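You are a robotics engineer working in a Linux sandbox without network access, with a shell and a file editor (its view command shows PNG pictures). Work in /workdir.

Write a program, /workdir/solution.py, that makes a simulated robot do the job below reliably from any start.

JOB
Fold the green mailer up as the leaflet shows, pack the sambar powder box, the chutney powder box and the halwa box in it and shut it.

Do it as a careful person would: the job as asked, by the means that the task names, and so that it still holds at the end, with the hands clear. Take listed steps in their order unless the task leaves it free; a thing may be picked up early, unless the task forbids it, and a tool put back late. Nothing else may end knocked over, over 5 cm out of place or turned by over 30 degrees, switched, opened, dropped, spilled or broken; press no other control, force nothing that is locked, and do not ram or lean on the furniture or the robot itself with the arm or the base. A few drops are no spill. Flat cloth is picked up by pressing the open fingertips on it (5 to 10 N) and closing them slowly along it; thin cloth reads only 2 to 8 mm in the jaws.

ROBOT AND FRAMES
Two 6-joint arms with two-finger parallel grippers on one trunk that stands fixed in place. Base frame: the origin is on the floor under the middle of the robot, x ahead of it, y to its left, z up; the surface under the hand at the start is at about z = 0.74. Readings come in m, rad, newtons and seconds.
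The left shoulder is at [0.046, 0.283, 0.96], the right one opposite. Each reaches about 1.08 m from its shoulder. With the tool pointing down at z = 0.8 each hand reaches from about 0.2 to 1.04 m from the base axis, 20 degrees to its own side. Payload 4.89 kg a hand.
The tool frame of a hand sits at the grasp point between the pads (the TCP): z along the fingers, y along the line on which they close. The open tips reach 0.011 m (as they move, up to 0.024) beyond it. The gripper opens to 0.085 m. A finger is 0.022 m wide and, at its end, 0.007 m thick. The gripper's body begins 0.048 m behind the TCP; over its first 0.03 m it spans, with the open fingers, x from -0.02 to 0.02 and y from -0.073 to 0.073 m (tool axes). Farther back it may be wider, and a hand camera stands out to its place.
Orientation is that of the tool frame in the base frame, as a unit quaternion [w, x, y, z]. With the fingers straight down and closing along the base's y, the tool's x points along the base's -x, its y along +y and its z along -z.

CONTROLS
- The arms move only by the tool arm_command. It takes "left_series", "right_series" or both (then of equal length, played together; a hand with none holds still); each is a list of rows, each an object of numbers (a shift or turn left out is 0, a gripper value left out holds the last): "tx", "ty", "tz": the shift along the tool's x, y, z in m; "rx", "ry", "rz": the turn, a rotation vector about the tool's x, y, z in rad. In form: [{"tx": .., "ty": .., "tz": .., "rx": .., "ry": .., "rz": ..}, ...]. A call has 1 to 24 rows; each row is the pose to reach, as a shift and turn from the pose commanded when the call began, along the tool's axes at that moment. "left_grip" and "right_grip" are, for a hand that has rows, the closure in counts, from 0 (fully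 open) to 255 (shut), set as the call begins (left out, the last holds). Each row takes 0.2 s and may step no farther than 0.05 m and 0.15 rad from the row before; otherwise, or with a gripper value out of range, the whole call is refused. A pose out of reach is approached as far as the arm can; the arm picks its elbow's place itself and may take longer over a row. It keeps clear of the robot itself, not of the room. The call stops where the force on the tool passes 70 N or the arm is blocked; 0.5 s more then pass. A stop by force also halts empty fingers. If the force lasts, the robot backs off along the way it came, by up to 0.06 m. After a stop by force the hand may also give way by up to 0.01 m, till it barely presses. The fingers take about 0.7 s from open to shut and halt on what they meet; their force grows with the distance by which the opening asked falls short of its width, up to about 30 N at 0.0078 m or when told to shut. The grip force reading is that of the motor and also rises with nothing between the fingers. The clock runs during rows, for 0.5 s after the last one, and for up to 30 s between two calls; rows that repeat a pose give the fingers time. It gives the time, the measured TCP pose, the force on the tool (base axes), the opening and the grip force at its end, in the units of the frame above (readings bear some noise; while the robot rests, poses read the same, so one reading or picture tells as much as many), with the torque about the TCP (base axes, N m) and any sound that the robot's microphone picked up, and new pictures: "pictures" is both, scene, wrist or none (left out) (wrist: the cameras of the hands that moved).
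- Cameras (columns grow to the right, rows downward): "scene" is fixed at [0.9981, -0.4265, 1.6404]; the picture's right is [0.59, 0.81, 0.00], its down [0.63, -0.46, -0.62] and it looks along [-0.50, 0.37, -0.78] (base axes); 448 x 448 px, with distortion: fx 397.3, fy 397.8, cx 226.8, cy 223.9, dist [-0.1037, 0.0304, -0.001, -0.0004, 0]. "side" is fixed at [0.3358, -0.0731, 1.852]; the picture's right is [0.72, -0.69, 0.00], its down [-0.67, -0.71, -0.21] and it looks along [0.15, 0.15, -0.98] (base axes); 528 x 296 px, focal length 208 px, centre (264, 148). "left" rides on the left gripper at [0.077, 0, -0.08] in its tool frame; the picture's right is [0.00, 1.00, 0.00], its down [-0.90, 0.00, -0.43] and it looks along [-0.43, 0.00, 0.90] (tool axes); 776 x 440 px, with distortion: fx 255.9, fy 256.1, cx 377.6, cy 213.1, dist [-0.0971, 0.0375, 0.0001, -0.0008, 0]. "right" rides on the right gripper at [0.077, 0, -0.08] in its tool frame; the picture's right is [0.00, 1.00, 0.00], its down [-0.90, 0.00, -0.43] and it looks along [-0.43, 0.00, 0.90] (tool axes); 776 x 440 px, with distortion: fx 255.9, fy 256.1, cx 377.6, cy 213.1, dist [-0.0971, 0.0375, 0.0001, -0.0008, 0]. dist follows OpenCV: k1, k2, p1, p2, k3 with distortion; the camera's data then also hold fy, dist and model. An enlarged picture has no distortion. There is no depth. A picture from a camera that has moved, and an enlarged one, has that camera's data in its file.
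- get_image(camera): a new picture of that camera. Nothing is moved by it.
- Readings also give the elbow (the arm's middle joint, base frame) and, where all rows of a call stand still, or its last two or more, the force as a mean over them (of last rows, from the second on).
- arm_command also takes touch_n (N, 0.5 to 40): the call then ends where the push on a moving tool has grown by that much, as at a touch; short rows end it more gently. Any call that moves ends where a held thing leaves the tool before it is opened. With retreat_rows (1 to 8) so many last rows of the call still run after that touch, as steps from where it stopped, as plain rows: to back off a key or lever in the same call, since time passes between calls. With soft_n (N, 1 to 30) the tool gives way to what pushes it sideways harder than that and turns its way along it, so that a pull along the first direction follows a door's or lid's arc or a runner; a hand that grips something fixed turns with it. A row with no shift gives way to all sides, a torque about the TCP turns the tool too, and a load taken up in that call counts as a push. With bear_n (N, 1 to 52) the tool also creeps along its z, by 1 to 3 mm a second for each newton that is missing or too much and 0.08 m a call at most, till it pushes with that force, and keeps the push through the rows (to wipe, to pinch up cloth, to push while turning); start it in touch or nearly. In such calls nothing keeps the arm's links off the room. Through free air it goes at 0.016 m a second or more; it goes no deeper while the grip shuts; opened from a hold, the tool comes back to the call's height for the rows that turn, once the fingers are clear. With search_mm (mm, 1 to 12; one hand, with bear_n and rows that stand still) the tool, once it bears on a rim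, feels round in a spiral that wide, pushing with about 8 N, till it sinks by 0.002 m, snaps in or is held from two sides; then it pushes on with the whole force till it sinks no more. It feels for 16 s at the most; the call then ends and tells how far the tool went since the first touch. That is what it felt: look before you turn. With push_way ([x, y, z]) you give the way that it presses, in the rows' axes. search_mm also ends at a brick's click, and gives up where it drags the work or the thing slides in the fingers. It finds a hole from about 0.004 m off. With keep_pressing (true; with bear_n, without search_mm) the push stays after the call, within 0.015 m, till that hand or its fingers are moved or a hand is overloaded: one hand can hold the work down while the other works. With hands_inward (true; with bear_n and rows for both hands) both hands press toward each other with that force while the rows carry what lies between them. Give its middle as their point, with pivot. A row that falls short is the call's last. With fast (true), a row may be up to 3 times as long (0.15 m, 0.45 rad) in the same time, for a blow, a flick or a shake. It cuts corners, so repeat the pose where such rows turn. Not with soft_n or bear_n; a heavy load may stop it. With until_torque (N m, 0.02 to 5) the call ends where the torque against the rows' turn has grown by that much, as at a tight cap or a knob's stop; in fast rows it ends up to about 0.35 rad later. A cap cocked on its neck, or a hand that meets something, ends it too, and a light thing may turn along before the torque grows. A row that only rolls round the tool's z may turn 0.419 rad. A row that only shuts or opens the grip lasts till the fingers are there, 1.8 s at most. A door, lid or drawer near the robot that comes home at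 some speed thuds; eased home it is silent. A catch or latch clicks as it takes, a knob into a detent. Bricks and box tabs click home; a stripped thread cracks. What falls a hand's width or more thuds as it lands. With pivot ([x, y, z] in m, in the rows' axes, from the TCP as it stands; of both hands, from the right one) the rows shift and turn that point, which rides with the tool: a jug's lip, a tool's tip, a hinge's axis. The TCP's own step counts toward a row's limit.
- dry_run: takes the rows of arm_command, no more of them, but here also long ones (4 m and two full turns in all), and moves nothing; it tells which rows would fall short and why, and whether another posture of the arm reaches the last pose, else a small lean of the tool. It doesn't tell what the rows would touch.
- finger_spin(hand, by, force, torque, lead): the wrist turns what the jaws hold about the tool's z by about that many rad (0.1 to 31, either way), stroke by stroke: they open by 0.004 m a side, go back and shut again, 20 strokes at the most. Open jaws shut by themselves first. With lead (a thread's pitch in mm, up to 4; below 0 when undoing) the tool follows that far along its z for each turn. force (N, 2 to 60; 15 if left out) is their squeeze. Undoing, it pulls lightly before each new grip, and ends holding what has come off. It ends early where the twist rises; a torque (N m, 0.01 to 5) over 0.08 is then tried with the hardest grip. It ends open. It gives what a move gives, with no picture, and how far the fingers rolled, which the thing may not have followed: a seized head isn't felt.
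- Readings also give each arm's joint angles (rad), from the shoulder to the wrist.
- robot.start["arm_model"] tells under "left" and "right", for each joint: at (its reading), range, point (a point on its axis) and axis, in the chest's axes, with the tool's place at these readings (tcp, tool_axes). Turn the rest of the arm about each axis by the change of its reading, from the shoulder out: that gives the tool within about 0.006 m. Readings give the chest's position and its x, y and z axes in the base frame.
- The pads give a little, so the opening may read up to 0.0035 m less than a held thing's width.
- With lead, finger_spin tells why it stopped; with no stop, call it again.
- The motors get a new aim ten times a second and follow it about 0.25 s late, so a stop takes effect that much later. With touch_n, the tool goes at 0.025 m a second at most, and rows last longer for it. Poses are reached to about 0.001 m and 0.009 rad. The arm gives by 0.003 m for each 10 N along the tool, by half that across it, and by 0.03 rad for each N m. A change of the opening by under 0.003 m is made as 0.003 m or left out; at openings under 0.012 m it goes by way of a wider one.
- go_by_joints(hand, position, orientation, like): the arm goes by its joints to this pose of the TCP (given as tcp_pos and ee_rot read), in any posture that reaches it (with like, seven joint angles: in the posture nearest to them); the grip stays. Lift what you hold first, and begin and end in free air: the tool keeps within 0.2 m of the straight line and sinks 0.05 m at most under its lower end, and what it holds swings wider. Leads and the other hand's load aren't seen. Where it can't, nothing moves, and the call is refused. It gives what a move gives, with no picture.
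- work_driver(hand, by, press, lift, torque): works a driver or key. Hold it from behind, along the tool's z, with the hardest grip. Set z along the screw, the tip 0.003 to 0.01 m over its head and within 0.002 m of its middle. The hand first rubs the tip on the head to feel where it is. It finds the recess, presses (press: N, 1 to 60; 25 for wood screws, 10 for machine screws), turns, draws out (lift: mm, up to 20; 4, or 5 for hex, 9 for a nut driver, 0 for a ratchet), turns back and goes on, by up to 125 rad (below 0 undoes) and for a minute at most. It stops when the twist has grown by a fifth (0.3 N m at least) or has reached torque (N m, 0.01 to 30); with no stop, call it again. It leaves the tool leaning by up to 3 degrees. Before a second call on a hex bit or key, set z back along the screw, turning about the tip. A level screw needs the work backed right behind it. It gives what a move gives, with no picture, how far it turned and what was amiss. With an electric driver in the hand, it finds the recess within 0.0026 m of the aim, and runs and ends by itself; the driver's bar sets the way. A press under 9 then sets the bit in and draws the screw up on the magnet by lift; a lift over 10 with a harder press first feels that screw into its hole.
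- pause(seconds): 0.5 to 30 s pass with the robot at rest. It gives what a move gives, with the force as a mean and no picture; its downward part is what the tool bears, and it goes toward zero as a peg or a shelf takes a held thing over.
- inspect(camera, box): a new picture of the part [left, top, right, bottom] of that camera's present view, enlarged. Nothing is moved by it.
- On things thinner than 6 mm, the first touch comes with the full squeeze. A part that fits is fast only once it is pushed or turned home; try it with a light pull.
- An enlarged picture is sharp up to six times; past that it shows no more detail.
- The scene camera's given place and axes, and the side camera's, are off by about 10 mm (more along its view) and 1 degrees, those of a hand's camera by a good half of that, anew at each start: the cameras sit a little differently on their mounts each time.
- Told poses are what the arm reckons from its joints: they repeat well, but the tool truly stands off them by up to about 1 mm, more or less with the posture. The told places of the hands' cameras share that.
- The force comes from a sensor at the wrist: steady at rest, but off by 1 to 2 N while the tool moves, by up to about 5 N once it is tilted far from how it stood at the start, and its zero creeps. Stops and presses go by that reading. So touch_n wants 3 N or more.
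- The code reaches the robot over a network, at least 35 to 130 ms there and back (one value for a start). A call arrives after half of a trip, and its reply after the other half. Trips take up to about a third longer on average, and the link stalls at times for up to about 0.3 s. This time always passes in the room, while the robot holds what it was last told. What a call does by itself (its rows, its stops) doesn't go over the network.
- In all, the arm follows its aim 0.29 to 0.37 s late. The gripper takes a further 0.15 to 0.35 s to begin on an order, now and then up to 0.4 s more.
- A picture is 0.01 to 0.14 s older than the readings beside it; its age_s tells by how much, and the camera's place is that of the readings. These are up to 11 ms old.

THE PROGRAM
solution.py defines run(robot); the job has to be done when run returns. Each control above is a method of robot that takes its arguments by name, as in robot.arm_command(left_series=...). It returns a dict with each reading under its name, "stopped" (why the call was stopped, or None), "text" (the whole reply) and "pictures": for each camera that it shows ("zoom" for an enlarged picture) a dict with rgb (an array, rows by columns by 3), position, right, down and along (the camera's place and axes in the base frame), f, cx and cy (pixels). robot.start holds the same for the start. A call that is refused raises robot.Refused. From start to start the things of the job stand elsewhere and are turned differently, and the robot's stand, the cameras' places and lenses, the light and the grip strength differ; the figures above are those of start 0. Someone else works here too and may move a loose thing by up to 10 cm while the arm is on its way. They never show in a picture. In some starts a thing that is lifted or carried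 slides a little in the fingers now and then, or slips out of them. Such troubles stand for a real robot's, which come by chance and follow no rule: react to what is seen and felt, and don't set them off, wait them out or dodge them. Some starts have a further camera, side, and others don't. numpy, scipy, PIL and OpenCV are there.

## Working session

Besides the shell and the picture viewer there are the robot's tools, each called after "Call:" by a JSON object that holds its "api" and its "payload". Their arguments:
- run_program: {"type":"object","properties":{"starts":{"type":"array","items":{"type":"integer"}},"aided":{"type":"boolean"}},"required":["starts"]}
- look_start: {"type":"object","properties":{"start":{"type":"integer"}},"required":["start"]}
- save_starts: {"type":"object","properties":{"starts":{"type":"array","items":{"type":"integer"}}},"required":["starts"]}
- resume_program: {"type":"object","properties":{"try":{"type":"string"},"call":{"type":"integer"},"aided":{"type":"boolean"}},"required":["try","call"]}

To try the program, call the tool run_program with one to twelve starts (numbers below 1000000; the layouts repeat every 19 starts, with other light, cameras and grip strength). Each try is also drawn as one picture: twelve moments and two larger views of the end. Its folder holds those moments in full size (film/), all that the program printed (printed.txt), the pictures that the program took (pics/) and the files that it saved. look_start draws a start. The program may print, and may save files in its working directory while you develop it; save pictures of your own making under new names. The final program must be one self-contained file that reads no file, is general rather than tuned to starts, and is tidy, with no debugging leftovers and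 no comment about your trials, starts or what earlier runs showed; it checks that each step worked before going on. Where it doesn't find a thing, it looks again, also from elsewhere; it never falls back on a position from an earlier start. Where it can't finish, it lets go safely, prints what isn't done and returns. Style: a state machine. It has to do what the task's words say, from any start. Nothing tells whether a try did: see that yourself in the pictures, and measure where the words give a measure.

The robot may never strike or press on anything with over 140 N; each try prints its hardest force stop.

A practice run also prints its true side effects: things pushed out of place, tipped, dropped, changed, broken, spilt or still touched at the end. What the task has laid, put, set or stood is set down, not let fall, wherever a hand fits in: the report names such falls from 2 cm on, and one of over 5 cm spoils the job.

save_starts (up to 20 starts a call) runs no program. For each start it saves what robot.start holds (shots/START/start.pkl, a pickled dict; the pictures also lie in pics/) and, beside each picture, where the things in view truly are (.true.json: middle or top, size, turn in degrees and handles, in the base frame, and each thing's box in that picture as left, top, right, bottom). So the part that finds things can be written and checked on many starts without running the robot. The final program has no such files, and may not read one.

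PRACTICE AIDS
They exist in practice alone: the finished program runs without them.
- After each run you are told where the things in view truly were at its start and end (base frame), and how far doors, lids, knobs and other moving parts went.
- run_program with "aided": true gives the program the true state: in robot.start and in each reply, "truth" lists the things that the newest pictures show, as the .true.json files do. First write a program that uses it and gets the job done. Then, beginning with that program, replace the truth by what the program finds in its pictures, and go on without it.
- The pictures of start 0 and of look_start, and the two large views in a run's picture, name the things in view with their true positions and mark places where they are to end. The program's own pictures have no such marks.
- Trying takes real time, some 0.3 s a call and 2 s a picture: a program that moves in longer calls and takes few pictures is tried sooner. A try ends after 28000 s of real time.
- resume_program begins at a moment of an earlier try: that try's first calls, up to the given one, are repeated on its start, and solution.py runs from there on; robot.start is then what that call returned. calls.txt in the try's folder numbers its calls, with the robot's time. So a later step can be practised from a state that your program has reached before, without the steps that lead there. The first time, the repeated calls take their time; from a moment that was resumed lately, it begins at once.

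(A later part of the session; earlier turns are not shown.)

Call:
{"api": "run_program", "payload": {"starts": [412,413,414,415,416,417,418,419,420,421,422,423]}}

```text
start 412: the program ran to its end; ended at 871 s after 409 calls; force stops 0; side effects: none; picture: runs/088_start412/film.png
truly, at the start (base frame, m): green mailer middle [0.546, -0.017, 0.741], turned 33.0 degrees; sambar powder box middle [0.59, 0.386, 0.75], turned -8.0 degrees; green mailer inside top [0.544, -0.013, 0.743], turned 33.0 degrees; chutney powder box middle [0.553, 0.526, 0.75], turned 19.0 degrees; halwa box middle [0.576, -0.349, 0.75], turned -179.0 degrees; green mailer front wall middle [0.596, -0.094, 0.741], turned to 0.0 degrees (shut 90.0, open 0.0); green mailer left front ear middle [0.484, -0.164, 0.741], turned to -0.0 degrees (shut 90.0, open 0.0); green mailer left outer wall middle [0.428, -0.092, 0.741], turned to -0.0 degrees (shut 90.0, open 0.0); green mailer left wall top middle [0.399, -0.111, 0.741], turned to -0.0 degrees (shut 90.0, open 0.0); green mailer right front ear middle [0.706, -0.022, 0.741], turned to -0.0 degrees (shut 90.0, open 0.0); green mailer left inner wall middle [0.37, -0.129, 0.741], turned to -0.0 degrees (shut 90.0, open 0.0); green mailer right outer wall middle [0.664, 0.059, 0.741], turned to -0.0 degrees (shut 90.0, open 0.0); green mailer left back ear middle [0.386, -0.011, 0.741], turned to 0.0 degrees (shut 90.0, open 0.0); green mailer back wall middle [0.496, 0.061, 0.741], turned to -0.0 degrees (shut 90.0, open 0.0); green mailer right lid wing middle [0.549, 0.203, 0.741], turned to 0.0 degrees (shut 90.0, open 0.0); green mailer right wall top middle [0.693, 0.077, 0.741], turned to 0.0 degrees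 (shut 90.0, open 0.0)
truly, at the end (base frame, m): green mailer middle [0.469, 0.002, 0.741], turned -89.0 degrees; sambar powder box middle [0.475, 0.06, 0.753], turned -4.0 degrees; green mailer inside top [0.473, 0.002, 0.743], turned -89.0 degrees; chutney powder box middle [0.48, -0.055, 0.753], turned 8.0 degrees; halwa box middle [0.474, 0.001, 0.753], turned -179.0 degrees; green mailer left wall top middle [0.467, 0.107, 0.804], turned to 93.0 degrees (shut 90.0, open 0.0); green mailer right wall top middle [0.471, -0.103, 0.804], turned to 92.2 degrees (shut 90.0, open 0.0); green mailer right front ear middle [0.437, -0.103, 0.772], turned to 89.5 degrees (shut 90.0, open 0.0); green mailer left front ear middle [0.433, 0.107, 0.772], turned to 89.5 degrees (shut 90.0, open 0.0); green mailer left lid wing middle [0.468, 0.097, 0.779], turned to 95.1 degrees (shut 90.0, open 0.0); green mailer right lid wing middle [0.471, -0.094, 0.779], turned to 92.3 degrees (shut 90.0, open 0.0); green mailer left outer wall middle [0.467, 0.111, 0.773], turned to 89.6 degrees (shut 90.0, open 0.0); green mailer right outer wall middle [0.471, -0.106, 0.773], turned to 89.6 degrees (shut 90.0, open 0.0); green mailer left inner wall middle [0.467, 0.104, 0.773], turned to 86.4 degrees (shut 90.0, open 0.0); green mailer right inner wall middle [0.471, -0.099, 0.773], turned to 87.2 degrees (shut 90.0, open 0.0); green mailer lid middle [0.47, 0.002, 0.802], turned to 91.0 degrees (shut 90.0, open 0.0)
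truly, parts that move: green mailer front wall turns from 90 (shut) to 0 (open) degrees: 0 at the start, 0 to 144.7 on the way, 89.3 at the end; green mailer left front ear turns from 90 (shut) to 0 (open) degrees: -0 at the start, -23 to 153 on the way, 89.5 at the end; green mailer left outer wall turns from 90 (shut) to 0 (open) degrees: -0 at the start, -0.1 to 90.4 on the way, 89.6 at the end; green mailer left wall top turns from 90 (shut) to 0 (open) degrees: -0 at the start, -0.1 to 99.5 on the way, 93 at the end; green mailer right front ear turns from 90 (shut) to 0 (open) degrees: -0 at the start, -23 to 152.6 on the way, 89.5 at the end; green mailer left inner wall turns from 90 (shut) to 0 (open) degrees: -0 at the start, -0 to 99.2 on the way, 86.4 at the end; green mailer right outer wall turns from 90 (shut) to 0 (open) degrees: -0 at the start, -0 to 90.2 on the way, 89.6 at the end; green mailer left back ear turns from 90 (shut) to 0 (open) degrees: 0 at the start, -28 to 155.7 on the way, 89.5 at the end
The mailer is folded, packed and shut.

start 413: the program ran to its end; ended at 789 s after 429 calls; force stops 0; side effects: none; picture: runs/088_start413/film.png
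truly, at the start (base frame, m): green mailer middle [0.414, -0.079, 0.741], turned -83.0 degrees; sambar powder box middle [0.382, 0.271, 0.75], turned 118.0 degrees; green mailer inside top [0.418, -0.078, 0.743], turned -83.0 degrees; chutney powder box middle [0.63, 0.188, 0.75], turned 42.0 degrees; halwa box middle [0.382, -0.38, 0.75], turned -105.0 degrees; green mailer right inner wall middle [0.44, -0.286, 0.741], turned to 0.0 degrees (shut 90.0, open 0.0); green mailer right back ear middle [0.521, -0.199, 0.741], turned to 0.0 degrees (shut 90.0, open 0.0); green mailer right wall top middle [0.436, -0.252, 0.741], turned to 0.0 degrees (shut 90.0, open 0.0); green mailer right outer wall middle [0.432, -0.218, 0.741], turned to -0.0 degrees (shut 90.0, open 0.0); green mailer right lid wing middle [0.611, -0.176, 0.741], turned to 0.0 degrees (shut 90.0, open 0.0); green mailer right front ear middle [0.341, -0.221, 0.741], turned to -0.0 degrees (shut 90.0, open 0.0); green mailer left inner wall middle [0.389, 0.129, 0.741], turned to 0.0 degrees (shut 90.0, open 0.0); green mailer left back ear middle [0.488, 0.063, 0.741], turned to 0.0 degrees (shut 90.0, open 0.0); green mailer left wall top middle [0.393, 0.095, 0.741], turned to 0.0 degrees (shut 90.0, open 0.0); green mailer left lid wing middle [0.582, 0.063, 0.741], turned to 0.0 degrees (shut 90.0, open 0.0); green mailer back wall middle [0.506, -0.068, 0.741], turned to -0.0 degrees (shut 90.0, open 0.0)
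truly, at the end (base frame, m): green mailer middle [0.467, -0.002, 0.741], turned -91.0 degrees; sambar powder box middle [0.469, 0.059, 0.753], turned 177.0 degrees; green mailer inside top [0.471, -0.002, 0.743], turned -91.0 degrees; chutney powder box middle [0.47, -0.067, 0.753], turned 6.0 degrees; halwa box middle [0.472, -0.001, 0.753], turned -180.0 degrees; green mailer right wall top middle [0.466, -0.107, 0.804], turned to 93.1 degrees (shut 90.0, open 0.0); green mailer left wall top middle [0.468, 0.103, 0.804], turned to 93.2 degrees (shut 90.0, open 0.0); green mailer right front ear middle [0.432, -0.107, 0.772], turned to 89.5 degrees (shut 90.0, open 0.0); green mailer left front ear middle [0.434, 0.103, 0.772], turned to 89.5 degrees (shut 90.0, open 0.0); green mailer right lid wing middle [0.466, -0.098, 0.779], turned to 92.0 degrees (shut 90.0, open 0.0); green mailer left lid wing middle [0.468, 0.093, 0.779], turned to 94.8 degrees (shut 90.0, open 0.0); green mailer right outer wall middle [0.466, -0.111, 0.773], turned to 89.6 degrees (shut 90.0, open 0.0); green mailer right inner wall middle [0.466, -0.103, 0.773], turned to 86.2 degrees (shut 90.0, open 0.0); green mailer left outer wall middle [0.468, 0.106, 0.773], turned to 89.6 degrees (shut 90.0, open 0.0); green mailer lid middle [0.467, -0.002, 0.802], turned to 91.1 degrees (shut 90.0, open 0.0); green mailer left inner wall middle [0.468, 0.099, 0.773], turned to 86.2 degrees (shut 90.0, open 0.0)
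truly, parts that move: green mailer right inner wall turns from 90 (shut) to 0 (open) degrees: 0 at the start, 0 to 110.3 on the way, 86.2 at the end; green mailer right back ear turns from 90 (shut) to 0 (open) degrees: 0 at the start, -11.8 to 149.7 on the way, 89.5 at the end; green mailer right wall top turns from 90 (shut) to 0 (open) degrees: 0 at the start, -0.2 to 94.7 on the way, 93.1 at the end; green mailer right outer wall turns from 90 (shut) to 0 (open) degrees: -0 at the start, -0 to 90.4 on the way, 89.6 at the end; green mailer right lid wing turns from 90 (shut) to 0 (open) degrees: 0 at the start, 0 to 161.4 on the way, 92 at the end; green mailer right front ear turns from 90 (shut) to 0 (open) degrees: -0 at the start, -24.1 to 154.8 on the way, 89.5 at the end; green mailer left inner wall turns from 90 (shut) to 0 (open) degrees: 0 at the start, 0 to 100.5 on the way, 86.2 at the end; green mailer left back ear turns from 90 (shut) to 0 (open) degrees: 0 at the start, -28 to 147.6 on the way, 89.5 at the end
The mailer is folded, packed and shut.

start 414: the program ran to its end; ended at 741 s after 394 calls; force stops 0; side effects: none; picture: runs/088_start414/film.png
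truly, at the start (base frame, m): green mailer middle [0.486, 0.089, 0.741], turned -71.0 degrees; sambar powder box middle [0.585, 0.365, 0.75], turned 172.0 degrees; green mailer inside top [0.49, 0.09, 0.743], turned -71.0 degrees; chutney powder box middle [0.383, 0.418, 0.75], turned 94.0 degrees; halwa box middle [0.582, -0.239, 0.75], turned -10.0 degrees; green mailer right outer wall middle [0.533, -0.043, 0.741], turned to -0.0 degrees (shut 90.0, open 0.0); green mailer right wall top middle [0.544, -0.076, 0.741], turned to 0.0 degrees (shut 90.0, open 0.0); green mailer right back ear middle [0.616, -0.005, 0.741], turned to 0.0 degrees (shut 90.0, open 0.0); green mailer right inner wall middle [0.556, -0.108, 0.741], turned to 0.0 degrees (shut 90.0, open 0.0); green mailer right front ear middle [0.445, -0.066, 0.741], turned to -0.0 degrees (shut 90.0, open 0.0); green mailer back wall middle [0.573, 0.12, 0.741], turned to -0.0 degrees (shut 90.0, open 0.0); green mailer right lid wing middle [0.699, 0.036, 0.741], turned to 0.0 degrees (shut 90.0, open 0.0); green mailer front wall middle [0.4, 0.058, 0.741], turned to 0.0 degrees (shut 90.0, open 0.0); green mailer lid middle [0.658, 0.15, 0.741], turned to -0.0 degrees (shut 90.0, open 0.0); green mailer left lid wing middle [0.619, 0.263, 0.741], turned to 0.0 degrees (shut 90.0, open 0.0); green mailer left back ear middle [0.528, 0.243, 0.741], turned to 0.0 degrees (shut 90.0, open 0.0)
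truly, at the end (base frame, m): green mailer middle [0.471, 0.0, 0.741], turned -90.0 degrees; sambar powder box middle [0.475, 0.053, 0.753], turned -179.0 degrees; green mailer inside top [0.475, 0.0, 0.743], turned -90.0 degrees; chutney powder box middle [0.478, -0.056, 0.753], turned -176.0 degrees; green mailer right wall top middle [0.471, -0.105, 0.805], turned to 90.2 degrees (shut 90.0, open 0.0); green mailer left wall top middle [0.471, 0.105, 0.804], turned to 93.4 degrees (shut 90.0, open 0.0); green mailer left front ear middle [0.437, 0.105, 0.772], turned to 89.5 degrees (shut 90.0, open 0.0); green mailer right lid wing middle [0.472, -0.095, 0.779], turned to 94.9 degrees (shut 90.0, open 0.0); green mailer left lid wing middle [0.472, 0.095, 0.779], turned to 94.3 degrees (shut 90.0, open 0.0); green mailer right outer wall middle [0.471, -0.109, 0.773], turned to 89.6 degrees (shut 90.0, open 0.0); green mailer right inner wall middle [0.471, -0.102, 0.773], turned to 89.2 degrees (shut 90.0, open 0.0); green mailer left outer wall middle [0.471, 0.108, 0.773], turned to 89.6 degrees (shut 90.0, open 0.0); green mailer lid middle [0.472, 0.0, 0.802], turned to 91.1 degrees (shut 90.0, open 0.0); green mailer left inner wall middle [0.471, 0.101, 0.773], turned to 86.0 degrees (shut 90.0, open 0.0); green mailer left back ear middle [0.504, 0.105, 0.771], turned to 89.5 degrees (shut 90.0, open 0.0); green mailer front wall middle [0.41, 0.0, 0.773], turned to 89.2 degrees (shut 90.0, open 0.0)
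truly, parts that move: green mailer right outer wall turns from 90 (shut) to 0 (open) degrees: -0 at the start, -0 to 90.4 on the way, 89.6 at the end; green mailer right wall top turns from 90 (shut) to 0 (open) degrees: 0 at the start, -0.1 to 91.6 on the way, 90.2 at the end; green mailer right back ear turns from 90 (shut) to 0 (open) degrees: 0 at the start, -12.1 to 147.9 on the way, 89.5 at the end; green mailer right inner wall turns from 90 (shut) to 0 (open) degrees: 0 at the start, 0 to 110.3 on the way, 89.2 at the end; green mailer right front ear turns from 90 (shut) to 0 (open) degrees: -0 at the start, -20.8 to 151.7 on the way, 89.5 at the end; green mailer back wall turns from 90 (shut) to 0 (open) degrees: -0 at the start, -0.1 to 148.3 on the way, 91.2 at the end; green mailer right lid wing turns from 90 (shut) to 0 (open) degrees: 0 at the start, 0 to 161 on the way, 94.9 at the end; green mailer front wall turns from 90 (shut) to 0 (open) degrees: 0 at the start, 0 to 143.9 on the way, 89.2 at the end
The mailer is folded, packed and shut.

start 415: the program ran to its end; ended at 859 s after 451 calls; force stops 0; side effects: none; picture: runs/088_start415/film.png
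truly, at the start (base frame, m): green mailer middle [0.53, -0.145, 0.741], turned -121.0 degrees; sambar powder box middle [0.437, 0.364, 0.75], turned -3.0 degrees; green mailer inside top [0.534, -0.147, 0.743], turned -121.0 degrees; chutney powder box middle [0.763, 0.124, 0.75], turned -99.0 degrees; halwa box middle [0.561, -0.398, 0.75], turned 87.0 degrees; green mailer right lid wing middle [0.624, -0.343, 0.741], turned to 0.0 degrees (shut 90.0, open 0.0); green mailer right back ear middle [0.539, -0.305, 0.741], turned to 0.0 degrees (shut 90.0, open 0.0); green mailer right wall top middle [0.439, -0.294, 0.741], turned to 0.0 degrees (shut 90.0, open 0.0); green mailer right outer wall middle [0.457, -0.264, 0.741], turned to 0.0 degrees (shut 90.0, open 0.0); green mailer right inner wall middle [0.421, -0.323, 0.741], turned to 0.0 degrees (shut 90.0, open 0.0); green mailer left front ear middle [0.522, 0.015, 0.741], turned to -0.0 degrees (shut 90.0, open 0.0); green mailer lid middle [0.686, -0.24, 0.741], turned to -0.0 degrees (shut 90.0, open 0.0); green mailer back wall middle [0.609, -0.193, 0.741], turned to -0.0 degrees (shut 90.0, open 0.0); green mailer left inner wall middle [0.639, 0.034, 0.741], turned to 0.0 degrees (shut 90.0, open 0.0); green mailer left wall top middle [0.621, 0.004, 0.741], turned to 0.0 degrees (shut 90.0, open 0.0); green mailer tuck flap middle [0.76, -0.285, 0.741], turned to -0.0 degrees (shut 90.0, open 0.0)
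truly, at the end (base frame, m): green mailer middle [0.465, 0.001, 0.741], turned -91.0 degrees; sambar powder box middle [0.467, 0.062, 0.753], turned 0.0 degrees; green mailer inside top [0.469, 0.001, 0.743], turned -91.0 degrees; chutney powder box middle [0.468, -0.053, 0.753], turned 2.0 degrees; halwa box middle [0.467, 0.004, 0.753], turned -1.0 degrees; green mailer right wall top middle [0.464, -0.104, 0.804], turned to 92.7 degrees (shut 90.0, open 0.0); green mailer left wall top middle [0.467, 0.107, 0.804], turned to 92.1 degrees (shut 90.0, open 0.0); green mailer left front ear middle [0.433, 0.107, 0.772], turned to 89.5 degrees (shut 90.0, open 0.0); green mailer right front ear middle [0.43, -0.103, 0.772], turned to 89.5 degrees (shut 90.0, open 0.0); green mailer right lid wing middle [0.464, -0.093, 0.779], turned to 96.4 degrees (shut 90.0, open 0.0); green mailer left lid wing middle [0.467, 0.096, 0.779], turned to 95.8 degrees (shut 90.0, open 0.0); green mailer right outer wall middle [0.464, -0.107, 0.773], turned to 89.6 degrees (shut 90.0, open 0.0); green mailer left outer wall middle [0.467, 0.11, 0.773], turned to 89.6 degrees (shut 90.0, open 0.0); green mailer right inner wall middle [0.464, -0.1, 0.773], turned to 86.7 degrees (shut 90.0, open 0.0); green mailer left inner wall middle [0.467, 0.103, 0.773], turned to 87.2 degrees (shut 90.0, open 0.0); green mailer lid middle [0.466, 0.001, 0.802], turned to 91.0 degrees (shut 90.0, open 0.0)
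truly, parts that move: green mailer right lid wing turns from 90 (shut) to 0 (open) degrees: 0 at the start, 0 to 163.8 on the way, 96.4 at the end; green mailer right back ear turns from 90 (shut) to 0 (open) degrees: 0 at the start, -11.8 to 151.9 on the way, 89.5 at the end; green mailer right wall top turns from 90 (shut) to 0 (open) degrees: 0 at the start, -0.3 to 97.4 on the way, 92.7 at the end; green mailer right outer wall turns from 90 (shut) to 0 (open) degrees: 0 at the start, 0 to 90.4 on the way, 89.6 at the end; green mailer right inner wall turns from 90 (shut) to 0 (open) degrees: 0 at the start, 0 to 111.4 on the way, 86.7 at the end; green mailer left front ear turns from 90 (shut) to 0 (open) degrees: -0 at the start, -22.4 to 148.2 on the way, 89.5 at the end; green mailer lid turns from 90 (shut) to 0 (open) degrees: -0 at the start, -6.2 to 91 on the way, 91 at the end; green mailer back wall turns from 90 (shut) to 0 (open) degrees: -0 at the start, -0.1 to 148.2 on the way, 91.2 at the end
The mailer is folded, packed and shut.

start 416: the program ran to its end; ended at 849 s after 463 calls; force stops 0; side effects: none; picture: runs/088_start416/film.png
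truly, at the start (base frame, m): green mailer middle [0.593, -0.047, 0.741], turned 123.0 degrees; sambar powder box middle [0.659, 0.188, 0.75], turned -135.0 degrees; green mailer inside top [0.59, -0.049, 0.743], turned 123.0 degrees; chutney powder box middle [0.606, 0.363, 0.75], turned -152.0 degrees; halwa box middle [0.372, -0.308, 0.75], turned 4.0 degrees; green mailer left back ear middle [0.591, -0.207, 0.741], turned to 0.0 degrees (shut 90.0, open 0.0); green mailer left outer wall middle [0.671, -0.164, 0.741], turned to -0.0 degrees (shut 90.0, open 0.0); green mailer left wall top middle [0.69, -0.193, 0.741], turned to 0.0 degrees (shut 90.0, open 0.0); green mailer left lid wing middle [0.507, -0.249, 0.741], turned to 0.0 degrees (shut 90.0, open 0.0); green mailer left inner wall middle [0.709, -0.222, 0.741], turned to 0.0 degrees (shut 90.0, open 0.0); green mailer back wall middle [0.517, -0.098, 0.741], turned to -0.0 degrees (shut 90.0, open 0.0); green mailer lid middle [0.441, -0.148, 0.741], turned to -0.0 degrees (shut 90.0, open 0.0); green mailer left front ear middle [0.742, -0.107, 0.741], turned to -0.0 degrees (shut 90.0, open 0.0); green mailer front wall middle [0.67, 0.004, 0.741], turned to 0.0 degrees (shut 90.0, open 0.0); green mailer right front ear middle [0.596, 0.113, 0.741], turned to -0.0 degrees (shut 90.0, open 0.0); green mailer tuck flap middle [0.369, -0.196, 0.741], turned to -0.0 degrees (shut 90.0, open 0.0)
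truly, at the end (base frame, m): green mailer middle [0.469, 0.001, 0.741], turned -90.0 degrees; sambar powder box middle [0.468, 0.061, 0.753], turned 179.0 degrees; green mailer inside top [0.473, 0.001, 0.743], turned -90.0 degrees; chutney powder box middle [0.467, -0.057, 0.753], turned -180.0 degrees; halwa box middle [0.47, 0.001, 0.753], turned 0.0 degrees; green mailer right wall top middle [0.469, -0.104, 0.804], turned to 92.6 degrees (shut 90.0, open 0.0); green mailer left wall top middle [0.468, 0.107, 0.804], turned to 93.4 degrees (shut 90.0, open 0.0); green mailer right front ear middle [0.435, -0.104, 0.772], turned to 89.5 degrees (shut 90.0, open 0.0); green mailer left front ear middle [0.434, 0.106, 0.772], turned to 89.5 degrees (shut 90.0, open 0.0); green mailer right lid wing middle [0.47, -0.095, 0.779], turned to 91.9 degrees (shut 90.0, open 0.0); green mailer left lid wing middle [0.469, 0.096, 0.779], turned to 96.5 degrees (shut 90.0, open 0.0); green mailer left outer wall middle [0.468, 0.11, 0.773], turned to 89.6 degrees (shut 90.0, open 0.0); green mailer right outer wall middle [0.469, -0.107, 0.773], turned to 89.6 degrees (shut 90.0, open 0.0); green mailer right inner wall middle [0.469, -0.1, 0.773], turned to 86.7 degrees (shut 90.0, open 0.0); green mailer lid middle [0.469, 0.001, 0.802], turned to 91.2 degrees (shut 90.0, open 0.0); green mailer left inner wall middle [0.468, 0.103, 0.773], turned to 86.0 degrees (shut 90.0, open 0.0)
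truly, parts that move: green mailer left back ear turns from 90 (shut) to 0 (open) degrees: 0 at the start, -27.7 to 152.2 on the way, 89.5 at the end; green mailer left outer wall turns from 90 (shut) to 0 (open) degrees: -0 at the start, -0.1 to 90.4 on the way, 89.6 at the end; green mailer left wall top turns from 90 (shut) to 0 (open) degrees: 0 at the start, -0.1 to 99.5 on the way, 93.4 at the end; green mailer left lid wing turns from 90 (shut) to 0 (open) degrees: 0 at the start, 0 to 164 on the way, 96.5 at the end; green mailer left inner wall turns from 90 (shut) to 0 (open) degrees: 0 at the start, 0 to 97.4 on the way, 86 at the end; green mailer back wall turns from 90 (shut) to 0 (open) degrees: -0 at the start, -0.1 to 147.6 on the way, 91.1 at the end; green mailer lid turns from 90 (shut) to 0 (open) degrees: -0 at the start, -0 to 91.2 on the way, 91.2 at the end; green mailer left front ear turns from 90 (shut) to 0 (open) degrees: -0 at the start, -25.8 to 151.3 on the way, 89.5 at the end
While setting the boxes aside: the sambar box is no longer held
The mailer is folded, packed and shut.

start 417: the program ran to its end; ended at 854 s after 455 calls; force stops 0; side effects: none; picture: runs/088_start417/film.png
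truly, at the start (base frame, m): green mailer middle [0.619, -0.131, 0.741], turned 87.0 degrees; sambar powder box middle [0.484, 0.258, 0.75], turned -33.0 degrees; green mailer inside top [0.615, -0.131, 0.743], turned 87.0 degrees; chutney powder box middle [0.692, 0.187, 0.75], turned -113.0 degrees; halwa box middle [0.441, -0.497, 0.75], turned 172.0 degrees; green mailer right inner wall middle [0.631, 0.078, 0.741], turned to 0.0 degrees (shut 90.0, open 0.0); green mailer right back ear middle [0.536, 0.006, 0.741], turned to 0.0 degrees (shut 90.0, open 0.0); green mailer right wall top middle [0.629, 0.044, 0.741], turned to 0.0 degrees (shut 90.0, open 0.0); green mailer right outer wall middle [0.627, 0.009, 0.741], turned to -0.0 degrees (shut 90.0, open 0.0); green mailer right lid wing middle [0.443, 0.0, 0.741], turned to 0.0 degrees (shut 90.0, open 0.0); green mailer right front ear middle [0.717, -0.004, 0.741], turned to -0.0 degrees (shut 90.0, open 0.0); green mailer left back ear middle [0.521, -0.257, 0.741], turned to 0.0 degrees (shut 90.0, open 0.0); green mailer left wall top middle [0.609, -0.305, 0.741], turned to 0.0 degrees (shut 90.0, open 0.0); green mailer left inner wall middle [0.607, -0.34, 0.741], turned to 0.0 degrees (shut 90.0, open 0.0); green mailer left outer wall middle [0.611, -0.271, 0.741], turned to -0.0 degrees (shut 90.0, open 0.0); green mailer back wall middle [0.527, -0.125, 0.741], turned to -0.0 degrees (shut 90.0, open 0.0)
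truly, at the end (base frame, m): green mailer middle [0.464, 0.001, 0.741], turned -92.0 degrees; sambar powder box middle [0.469, 0.059, 0.753], turned -5.0 degrees; green mailer inside top [0.468, 0.001, 0.743], turned -92.0 degrees; halwa box middle [0.469, 0.0, 0.753], turned 178.0 degrees; green mailer right wall top middle [0.461, -0.104, 0.804], turned to 92.9 degrees (shut 90.0, open 0.0); green mailer left wall top middle [0.467, 0.106, 0.804], turned to 93.2 degrees (shut 90.0, open 0.0); green mailer right front ear middle [0.427, -0.103, 0.772], turned to 89.5 degrees (shut 90.0, open 0.0); green mailer right lid wing middle [0.462, -0.094, 0.779], turned to 95.5 degrees (shut 90.0, open 0.0); green mailer left front ear middle [0.434, 0.107, 0.772], turned to 89.5 degrees (shut 90.0, open 0.0); green mailer left lid wing middle [0.468, 0.096, 0.779], turned to 95.2 degrees (shut 90.0, open 0.0); green mailer right outer wall middle [0.461, -0.107, 0.773], turned to 89.6 degrees (shut 90.0, open 0.0); green mailer lid middle [0.464, 0.001, 0.802], turned to 91.1 degrees (shut 90.0, open 0.0); green mailer right inner wall middle [0.461, -0.1, 0.773], turned to 86.4 degrees (shut 90.0, open 0.0); green mailer left outer wall middle [0.468, 0.109, 0.773], turned to 89.6 degrees (shut 90.0, open 0.0); green mailer left inner wall middle [0.467, 0.102, 0.773], turned to 86.2 degrees (shut 90.0, open 0.0); green mailer left back ear middle [0.5, 0.105, 0.771], turned to 89.5 degrees (shut 90.0, open 0.0)
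truly, parts that move: green mailer right inner wall turns from 90 (shut) to 0 (open) degrees: 0 at the start, 0 to 110.4 on the way, 86.4 at the end; green mailer right back ear turns from 90 (shut) to 0 (open) degrees: 0 at the start, -11.7 to 146.9 on the way, 89.5 at the end; green mailer right wall top turns from 90 (shut) to 0 (open) degrees: 0 at the start, -0.2 to 94.7 on the way, 92.9 at the end; green mailer right outer wall turns from 90 (shut) to 0 (open) degrees: -0 at the start, -0 to 90.4 on the way, 89.6 at the end; green mailer right lid wing turns from 90 (shut) to 0 (open) degrees: 0 at the start, -0.1 to 162.4 on the way, 95.5 at the end; green mailer right front ear turns from 90 (shut) to 0 (open) degrees: -0 at the start, -25.1 to 151.9 on the way, 89.5 at the end; green mailer left back ear turns from 90 (shut) to 0 (open) degrees: 0 at the start, -27.8 to 152.6 on the way, 89.5 at the end; green mailer left wall top turns from 90 (shut) to 0 (open) degrees: 0 at the start, -0.1 to 99.4 on the way, 93.2 at the end
The mailer is folded, packed and shut.

start 418: the program ran to its end; ended at 825 s after 443 calls; force stops 0; side effects: none; picture: runs/088_start418/film.png
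truly, at the start (base frame, m): green mailer middle [0.574, -0.16, 0.741], turned -21.0 degrees; sambar powder box middle [0.437, 0.342, 0.75], turned 17.0 degrees; green mailer inside top [0.575, -0.157, 0.743], turned -21.0 degrees; chutney powder box middle [0.565, 0.18, 0.75], turned 4.0 degrees; halwa box middle [0.445, -0.35, 0.75], turned 136.0 degrees; green mailer right front ear middle [0.665, -0.292, 0.741], turned to -0.0 degrees (shut 90.0, open 0.0); green mailer left lid wing middle [0.526, 0.054, 0.741], turned to 0.0 degrees (shut 90.0, open 0.0); green mailer right inner wall middle [0.769, -0.235, 0.741], turned to 0.0 degrees (shut 90.0, open 0.0); green mailer right wall top middle [0.737, -0.222, 0.741], turned to 0.0 degrees (shut 90.0, open 0.0); green mailer tuck flap middle [0.669, 0.091, 0.741], turned to -0.0 degrees (shut 90.0, open 0.0); green mailer right outer wall middle [0.705, -0.21, 0.741], turned to -0.0 degrees (shut 90.0, open 0.0); green mailer lid middle [0.638, 0.01, 0.741], turned to -0.0 degrees (shut 90.0, open 0.0); green mailer front wall middle [0.541, -0.246, 0.741], turned to 0.0 degrees (shut 90.0, open 0.0); green mailer left back ear middle [0.483, -0.029, 0.741], turned to 0.0 degrees (shut 90.0, open 0.0); green mailer back wall middle [0.606, -0.074, 0.741], turned to -0.0 degrees (shut 90.0, open 0.0); green mailer right back ear middle [0.729, -0.122, 0.741], turned to 0.0 degrees (shut 90.0, open 0.0)
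truly, at the end (base frame, m): green mailer middle [0.47, 0.001, 0.741], turned -91.0 degrees; sambar powder box middle [0.469, 0.059, 0.753], turned 1.0 degrees; green mailer inside top [0.474, 0.001, 0.743], turned -91.0 degrees; chutney powder box middle [0.468, -0.056, 0.753], turned -1.0 degrees; green mailer right wall top middle [0.468, -0.104, 0.804], turned to 92.6 degrees (shut 90.0, open 0.0); green mailer left wall top middle [0.471, 0.106, 0.804], turned to 93.5 degrees (shut 90.0, open 0.0); green mailer right front ear middle [0.435, -0.104, 0.772], turned to 89.5 degrees (shut 90.0, open 0.0); green mailer left front ear middle [0.437, 0.107, 0.772], turned to 89.5 degrees (shut 90.0, open 0.0); green mailer right lid wing middle [0.469, -0.095, 0.779], turned to 93.7 degrees (shut 90.0, open 0.0); green mailer left lid wing middle [0.472, 0.095, 0.779], turned to 96.2 degrees (shut 90.0, open 0.0); green mailer right outer wall middle [0.468, -0.108, 0.773], turned to 89.6 degrees (shut 90.0, open 0.0); green mailer right inner wall middle [0.468, -0.1, 0.773], turned to 86.7 degrees (shut 90.0, open 0.0); green mailer lid middle [0.47, 0.001, 0.802], turned to 91.1 degrees (shut 90.0, open 0.0); green mailer left outer wall middle [0.471, 0.109, 0.773], turned to 89.6 degrees (shut 90.0, open 0.0); green mailer left inner wall middle [0.471, 0.102, 0.773], turned to 85.8 degrees (shut 90.0, open 0.0); green mailer right back ear middle [0.501, -0.105, 0.771], turned to 89.5 degrees (shut 90.0, open 0.0)
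truly, parts that move: green mailer right front ear turns from 90 (shut) to 0 (open) degrees: -0 at the start, -25.1 to 151.6 on the way, 89.5 at the end; green mailer left lid wing turns from 90 (shut) to 0 (open) degrees: 0 at the start, -0.1 to 163.6 on the way, 96.2 at the end; green mailer right inner wall turns from 90 (shut) to 0 (open) degrees: 0 at the start, 0 to 109.2 on the way, 86.7 at the end; green mailer right wall top turns from 90 (shut) to 0 (open) degrees: 0 at the start, -0.2 to 94.8 on the way, 92.6 at the end; green mailer tuck flap turns from 90 (shut) to 0 (open) degrees: -0 at the start, -0 to 109.5 on the way, 88.6 at the end; green mailer right outer wall turns from 90 (shut) to 0 (open) degrees: -0 at the start, -0 to 90.3 on the way, 89.6 at the end; green mailer lid turns from 90 (shut) to 0 (open) degrees: -0 at the start, -6.5 to 91.1 on the way, 91.1 at the end; green mailer front wall turns from 90 (shut) to 0 (open) degrees: 0 at the start, 0 to 145.5 on the way, 89.2 at the end
The mailer is folded, packed and shut.

start 419: the program ran to its end; ended at 836 s after 432 calls; force stops 0; side effects: none; picture: runs/088_start419/film.png
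truly, at the start (base frame, m): green mailer middle [0.42, -0.126, 0.741], turned -93.0 degrees; sambar powder box middle [0.406, 0.243, 0.75], turned -102.0 degrees; green mailer inside top [0.424, -0.126, 0.743], turned -93.0 degrees; chutney powder box middle [0.568, 0.171, 0.75], turned -31.0 degrees; halwa box middle [0.538, -0.467, 0.75], turned -25.0 degrees; green mailer right lid wing middle [0.597, -0.256, 0.741], turned to 0.0 degrees (shut 90.0, open 0.0); green mailer right back ear middle [0.504, -0.262, 0.741], turned to 0.0 degrees (shut 90.0, open 0.0); green mailer lid middle [0.602, -0.135, 0.741], turned to -0.0 degrees (shut 90.0, open 0.0); green mailer tuck flap middle [0.689, -0.14, 0.741], turned to -0.0 degrees (shut 90.0, open 0.0); leaflet middle [0.877, -0.206, 0.873], turned -105.0 degrees; green mailer right wall top middle [0.411, -0.3, 0.741], turned to 0.0 degrees (shut 90.0, open 0.0); green mailer right inner wall middle [0.409, -0.334, 0.741], turned to 0.0 degrees (shut 90.0, open 0.0); green mailer right outer wall middle [0.413, -0.265, 0.741], turned to 0.0 degrees (shut 90.0, open 0.0); green mailer back wall middle [0.512, -0.13, 0.741], turned to -0.0 degrees (shut 90.0, open 0.0); green mailer left back ear middle [0.518, 0.001, 0.741], turned to 0.0 degrees (shut 90.0, open 0.0); green mailer left inner wall middle [0.431, 0.083, 0.741], turned to 0.0 degrees (shut 90.0, open 0.0)
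truly, at the end (base frame, m): green mailer middle [0.467, -0.001, 0.741], turned -91.0 degrees; sambar powder box middle [0.467, 0.051, 0.753], turned -2.0 degrees; green mailer inside top [0.471, -0.001, 0.743], turned -91.0 degrees; chutney powder box middle [0.466, -0.056, 0.753], turned 0.0 degrees; halwa box middle [0.471, -0.002, 0.753], turned -1.0 degrees; green mailer right wall top middle [0.465, -0.107, 0.804], turned to 92.8 degrees (shut 90.0, open 0.0); green mailer left wall top middle [0.469, 0.104, 0.804], turned to 93.6 degrees (shut 90.0, open 0.0); green mailer right front ear middle [0.431, -0.106, 0.772], turned to 89.5 degrees (shut 90.0, open 0.0); green mailer right lid wing middle [0.465, -0.096, 0.779], turned to 96.0 degrees (shut 90.0, open 0.0); green mailer left front ear middle [0.435, 0.104, 0.772], turned to 89.5 degrees (shut 90.0, open 0.0); green mailer left lid wing middle [0.469, 0.094, 0.779], turned to 94.1 degrees (shut 90.0, open 0.0); green mailer right outer wall middle [0.465, -0.11, 0.773], turned to 89.6 degrees (shut 90.0, open 0.0); green mailer right inner wall middle [0.465, -0.103, 0.773], turned to 86.6 degrees (shut 90.0, open 0.0); green mailer lid middle [0.467, -0.001, 0.802], turned to 90.8 degrees (shut 90.0, open 0.0); green mailer left outer wall middle [0.469, 0.107, 0.773], turned to 89.6 degrees (shut 90.0, open 0.0); green mailer left inner wall middle [0.469, 0.1, 0.773], turned to 85.7 degrees (shut 90.0, open 0.0)
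truly, parts that move: green mailer right lid wing turns from 90 (shut) to 0 (open) degrees: 0 at the start, 0 to 163 on the way, 96 at the end; green mailer right back ear turns from 90 (shut) to 0 (open) degrees: 0 at the start, -10.9 to 149.3 on the way, 89.5 at the end; green mailer lid turns from 90 (shut) to 0 (open) degrees: -0 at the start, -4.6 to 90.8 on the way, 90.8 at the end; green mailer tuck flap turns from 90 (shut) to 0 (open) degrees: -0 at the start, -0 to 108.7 on the way, 88.8 at the end; green mailer right wall top turns from 90 (shut) to 0 (open) degrees: 0 at the start, -0.2 to 94.4 on the way, 92.8 at the end; green mailer right inner wall turns from 90 (shut) to 0 (open) degrees: 0 at the start, 0 to 110.5 on the way, 86.6 at the end; green mailer right outer wall turns from 90 (shut) to 0 (open) degrees: 0 at the start, 0 to 90.3 on the way, 89.6 at the end; green mailer back wall turns from 90 (shut) to 0 (open) degrees: -0 at the start, -0.1 to 147.4 on the way, 91.2 at the end
While rolling the side walls: the front wall has slid in the fingers
The mailer is folded, packed and shut.

start 420: the program ran to its end; ended at 925 s after 495 calls; force stops 0; side effects: none; picture: runs/088_start420/film.png
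truly, at the start (base frame, m): green mailer middle [0.497, -0.027, 0.741], turned -2.0 degrees; sambar powder box middle [0.336, 0.333, 0.75], turned -56.0 degrees; green mailer inside top [0.497, -0.023, 0.743], turned -2.0 degrees; chutney powder box middle [0.631, 0.344, 0.75], turned -142.0 degrees; halwa box middle [0.428, -0.35, 0.75], turned 19.0 degrees; green mailer right front ear middle [0.626, -0.122, 0.741], turned to -0.0 degrees (shut 90.0, open 0.0); green mailer front wall middle [0.494, -0.118, 0.741], turned to 0.0 degrees (shut 90.0, open 0.0); green mailer right outer wall middle [0.637, -0.031, 0.741], turned to -0.0 degrees (shut 90.0, open 0.0); green mailer right wall top middle [0.672, -0.033, 0.741], turned to 0.0 degrees (shut 90.0, open 0.0); green mailer right inner wall middle [0.706, -0.034, 0.741], turned to 0.0 degrees (shut 90.0, open 0.0); green mailer left front ear middle [0.362, -0.113, 0.741], turned to -0.0 degrees (shut 90.0, open 0.0); green mailer right lid wing middle [0.624, 0.152, 0.741], turned to 0.0 degrees (shut 90.0, open 0.0); green mailer tuck flap middle [0.507, 0.243, 0.741], turned to -0.0 degrees (shut 90.0, open 0.0); green mailer right back ear middle [0.632, 0.059, 0.741], turned to 0.0 degrees (shut 90.0, open 0.0); green mailer left outer wall middle [0.357, -0.022, 0.741], turned to -0.0 degrees (shut 90.0, open 0.0); green mailer back wall middle [0.5, 0.066, 0.741], turned to -0.0 degrees (shut 90.0, open 0.0)
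truly, at the end (base frame, m): green mailer middle [0.467, 0.001, 0.741], turned -89.0 degrees; sambar powder box middle [0.471, 0.061, 0.753], turned -2.0 degrees; green mailer inside top [0.471, 0.001, 0.743], turned -89.0 degrees; chutney powder box middle [0.472, -0.054, 0.753], turned -175.0 degrees; halwa box middle [0.473, 0.003, 0.753], turned 0.0 degrees; green mailer left wall top middle [0.466, 0.106, 0.804], turned to 93.2 degrees (shut 90.0, open 0.0); green mailer right wall top middle [0.468, -0.104, 0.804], turned to 92.9 degrees (shut 90.0, open 0.0); green mailer right front ear middle [0.435, -0.104, 0.772], turned to 89.5 degrees (shut 90.0, open 0.0); green mailer left front ear middle [0.432, 0.106, 0.772], turned to 89.5 degrees (shut 90.0, open 0.0); green mailer left lid wing middle [0.467, 0.096, 0.779], turned to 96.1 degrees (shut 90.0, open 0.0); green mailer right lid wing middle [0.469, -0.094, 0.779], turned to 95.0 degrees (shut 90.0, open 0.0); green mailer left outer wall middle [0.466, 0.11, 0.773], turned to 89.6 degrees (shut 90.0, open 0.0); green mailer right outer wall middle [0.468, -0.107, 0.773], turned to 89.6 degrees (shut 90.0, open 0.0); green mailer lid middle [0.468, 0.001, 0.802], turned to 91.1 degrees (shut 90.0, open 0.0); green mailer left inner wall middle [0.466, 0.103, 0.773], turned to 86.1 degrees (shut 90.0, open 0.0); green mailer right inner wall middle [0.468, -0.1, 0.773], turned to 86.5 degrees (shut 90.0, open 0.0)
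truly, parts that move: green mailer right front ear turns from 90 (shut) to 0 (open) degrees: -0 at the start, -22.3 to 153.6 on the way, 89.5 at the end; green mailer front wall turns from 90 (shut) to 0 (open) degrees: 0 at the start, 0 to 144.5 on the way, 89.3 at the end; green mailer right outer wall turns from 90 (shut) to 0 (open) degrees: -0 at the start, -0 to 90.4 on the way, 89.6 at the end; green mailer right wall top turns from 90 (shut) to 0 (open) degrees: 0 at the start, -0.1 to 96.5 on the way, 92.9 at the end; green mailer right inner wall turns from 90 (shut) to 0 (open) degrees: 0 at the start, 0 to 111.3 on the way, 86.5 at the end; green mailer left front ear turns from 90 (shut) to 0 (open) degrees: -0 at the start, -22.3 to 151.6 on the way, 89.5 at the end; green mailer right lid wing turns from 90 (shut) to 0 (open) degrees: 0 at the start, 0 to 161.3 on the way, 95 at the end; green mailer tuck flap turns from 90 (shut) to 0 (open) degrees: -0 at the start, -0 to 109.6 on the way, 88.5 at the end
While packing the boxes: the sambar box is no longer held
The mailer is folded, packed and shut.

start 421: the program ran to its end; ended at 861 s after 460 calls; force stops 0; side effects: none; picture: runs/088_start421/film.png
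truly, at the start (base frame, m): green mailer middle [0.471, 0.149, 0.741], turned 165.0 degrees; sambar powder box middle [0.472, 0.345, 0.75], turned 138.0 degrees; green mailer inside top [0.47, 0.145, 0.743], turned 165.0 degrees; chutney powder box middle [0.641, 0.326, 0.75], turned -23.0 degrees; halwa box middle [0.325, -0.226, 0.75], turned 158.0 degrees; green mailer left lid wing middle [0.54, -0.059, 0.741], turned to 0.0 degrees (shut 90.0, open 0.0); green mailer left back ear middle [0.575, 0.028, 0.741], turned to 0.0 degrees (shut 90.0, open 0.0); green mailer lid middle [0.424, -0.027, 0.741], turned to -0.0 degrees (shut 90.0, open 0.0); green mailer back wall middle [0.447, 0.06, 0.741], turned to -0.0 degrees (shut 90.0, open 0.0); green mailer left outer wall middle [0.606, 0.113, 0.741], turned to -0.0 degrees (shut 90.0, open 0.0); green mailer left wall top middle [0.64, 0.104, 0.741], turned to 0.0 degrees (shut 90.0, open 0.0); green mailer left inner wall middle [0.673, 0.095, 0.741], turned to 0.0 degrees (shut 90.0, open 0.0); green mailer tuck flap middle [0.401, -0.111, 0.741], turned to -0.0 degrees (shut 90.0, open 0.0); green mailer left front ear middle [0.622, 0.203, 0.741], turned to -0.0 degrees (shut 90.0, open 0.0); green mailer right lid wing middle [0.307, 0.003, 0.741], turned to 0.0 degrees (shut 90.0, open 0.0); green mailer front wall middle [0.495, 0.238, 0.741], turned to 0.0 degrees (shut 90.0, open 0.0)
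truly, at the end (base frame, m): green mailer middle [0.473, 0.0, 0.741], turned -90.0 degrees; sambar powder box middle [0.478, 0.059, 0.753], turned 178.0 degrees; green mailer inside top [0.477, 0.0, 0.743], turned -90.0 degrees; chutney powder box middle [0.478, -0.056, 0.753], turned 4.0 degrees; halwa box middle [0.477, 0.001, 0.753], turned 180.0 degrees; green mailer left wall top middle [0.474, 0.106, 0.804], turned to 93.8 degrees (shut 90.0, open 0.0); green mailer right wall top middle [0.473, -0.105, 0.804], turned to 91.6 degrees (shut 90.0, open 0.0); green mailer left front ear middle [0.44, 0.106, 0.772], turned to 89.5 degrees (shut 90.0, open 0.0); green mailer right front ear middle [0.439, -0.105, 0.772], turned to 89.5 degrees (shut 90.0, open 0.0); green mailer left lid wing middle [0.474, 0.095, 0.779], turned to 95.0 degrees (shut 90.0, open 0.0); green mailer right lid wing middle [0.473, -0.094, 0.779], turned to 95.7 degrees (shut 90.0, open 0.0); green mailer left outer wall middle [0.474, 0.109, 0.773], turned to 89.6 degrees (shut 90.0, open 0.0); green mailer right outer wall middle [0.473, -0.108, 0.773], turned to 89.6 degrees (shut 90.0, open 0.0); green mailer left inner wall middle [0.474, 0.102, 0.773], turned to 85.5 degrees (shut 90.0, open 0.0); green mailer right inner wall middle [0.473, -0.101, 0.773], turned to 87.8 degrees (shut 90.0, open 0.0); green mailer lid middle [0.473, 0.0, 0.802], turned to 91.2 degrees (shut 90.0, open 0.0)
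truly, parts that move: green mailer left lid wing turns from 90 (shut) to 0 (open) degrees: 0 at the start, 0 to 161.6 on the way, 95 at the end; green mailer left back ear turns from 90 (shut) to 0 (open) degrees: 0 at the start, -27.8 to 151.3 on the way, 89.5 at the end; green mailer lid turns from 90 (shut) to 0 (open) degrees: -0 at the start, -0 to 91.2 on the way, 91.2 at the end; green mailer back wall turns from 90 (shut) to 0 (open) degrees: -0 at the start, -0.1 to 148 on the way, 91.1 at the end; green mailer left outer wall turns from 90 (shut) to 0 (open) degrees: -0 at the start, -0.1 to 90.4 on the way, 89.6 at the end; green mailer left wall top turns from 90 (shut) to 0 (open) degrees: 0 at the start, -0.2 to 99.5 on the way, 93.8 at the end; green mailer left inner wall turns from 90 (shut) to 0 (open) degrees: 0 at the start, 0 to 110 on the way, 85.5 at the end; green mailer tuck flap turns from 90 (shut) to 0 (open) degrees: -0 at the start, -0.1 to 111.7 on the way, 88.4 at the end
The mailer is folded, packed and shut.

start 422: the program ran to its end; ended at 740 s after 391 calls; force stops 0; side effects: none; picture: runs/088_start422/film.png
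truly, at the start (base frame, m): green mailer middle [0.522, 0.135, 0.741], turned -136.0 degrees; sambar powder box middle [0.401, 0.419, 0.75], turned 109.0 degrees; green mailer inside top [0.525, 0.132, 0.743], turned -136.0 degrees; chutney powder box middle [0.7, 0.496, 0.75], turned -141.0 degrees; halwa box middle [0.462, -0.2, 0.75], turned 127.0 degrees; green mailer left front ear middle [0.553, 0.292, 0.741], turned to -0.0 degrees (shut 90.0, open 0.0); green mailer front wall middle [0.458, 0.201, 0.741], turned to 0.0 degrees (shut 90.0, open 0.0); green mailer left wall top middle [0.647, 0.257, 0.741], turned to 0.0 degrees (shut 90.0, open 0.0); green mailer left outer wall middle [0.622, 0.233, 0.741], turned to -0.0 degrees (shut 90.0, open 0.0); green mailer left inner wall middle [0.671, 0.281, 0.741], turned to 0.0 degrees (shut 90.0, open 0.0); green mailer right lid wing middle [0.564, -0.08, 0.741], turned to 0.0 degrees (shut 90.0, open 0.0); green mailer right back ear middle [0.491, -0.022, 0.741], turned to 0.0 degrees (shut 90.0, open 0.0); green mailer lid middle [0.65, 0.005, 0.741], turned to -0.0 degrees (shut 90.0, open 0.0); green mailer back wall middle [0.586, 0.069, 0.741], turned to -0.0 degrees (shut 90.0, open 0.0); green mailer tuck flap middle [0.71, -0.057, 0.741], turned to -0.0 degrees (shut 90.0, open 0.0); green mailer left back ear middle [0.68, 0.163, 0.741], turned to 0.0 degrees (shut 90.0, open 0.0)
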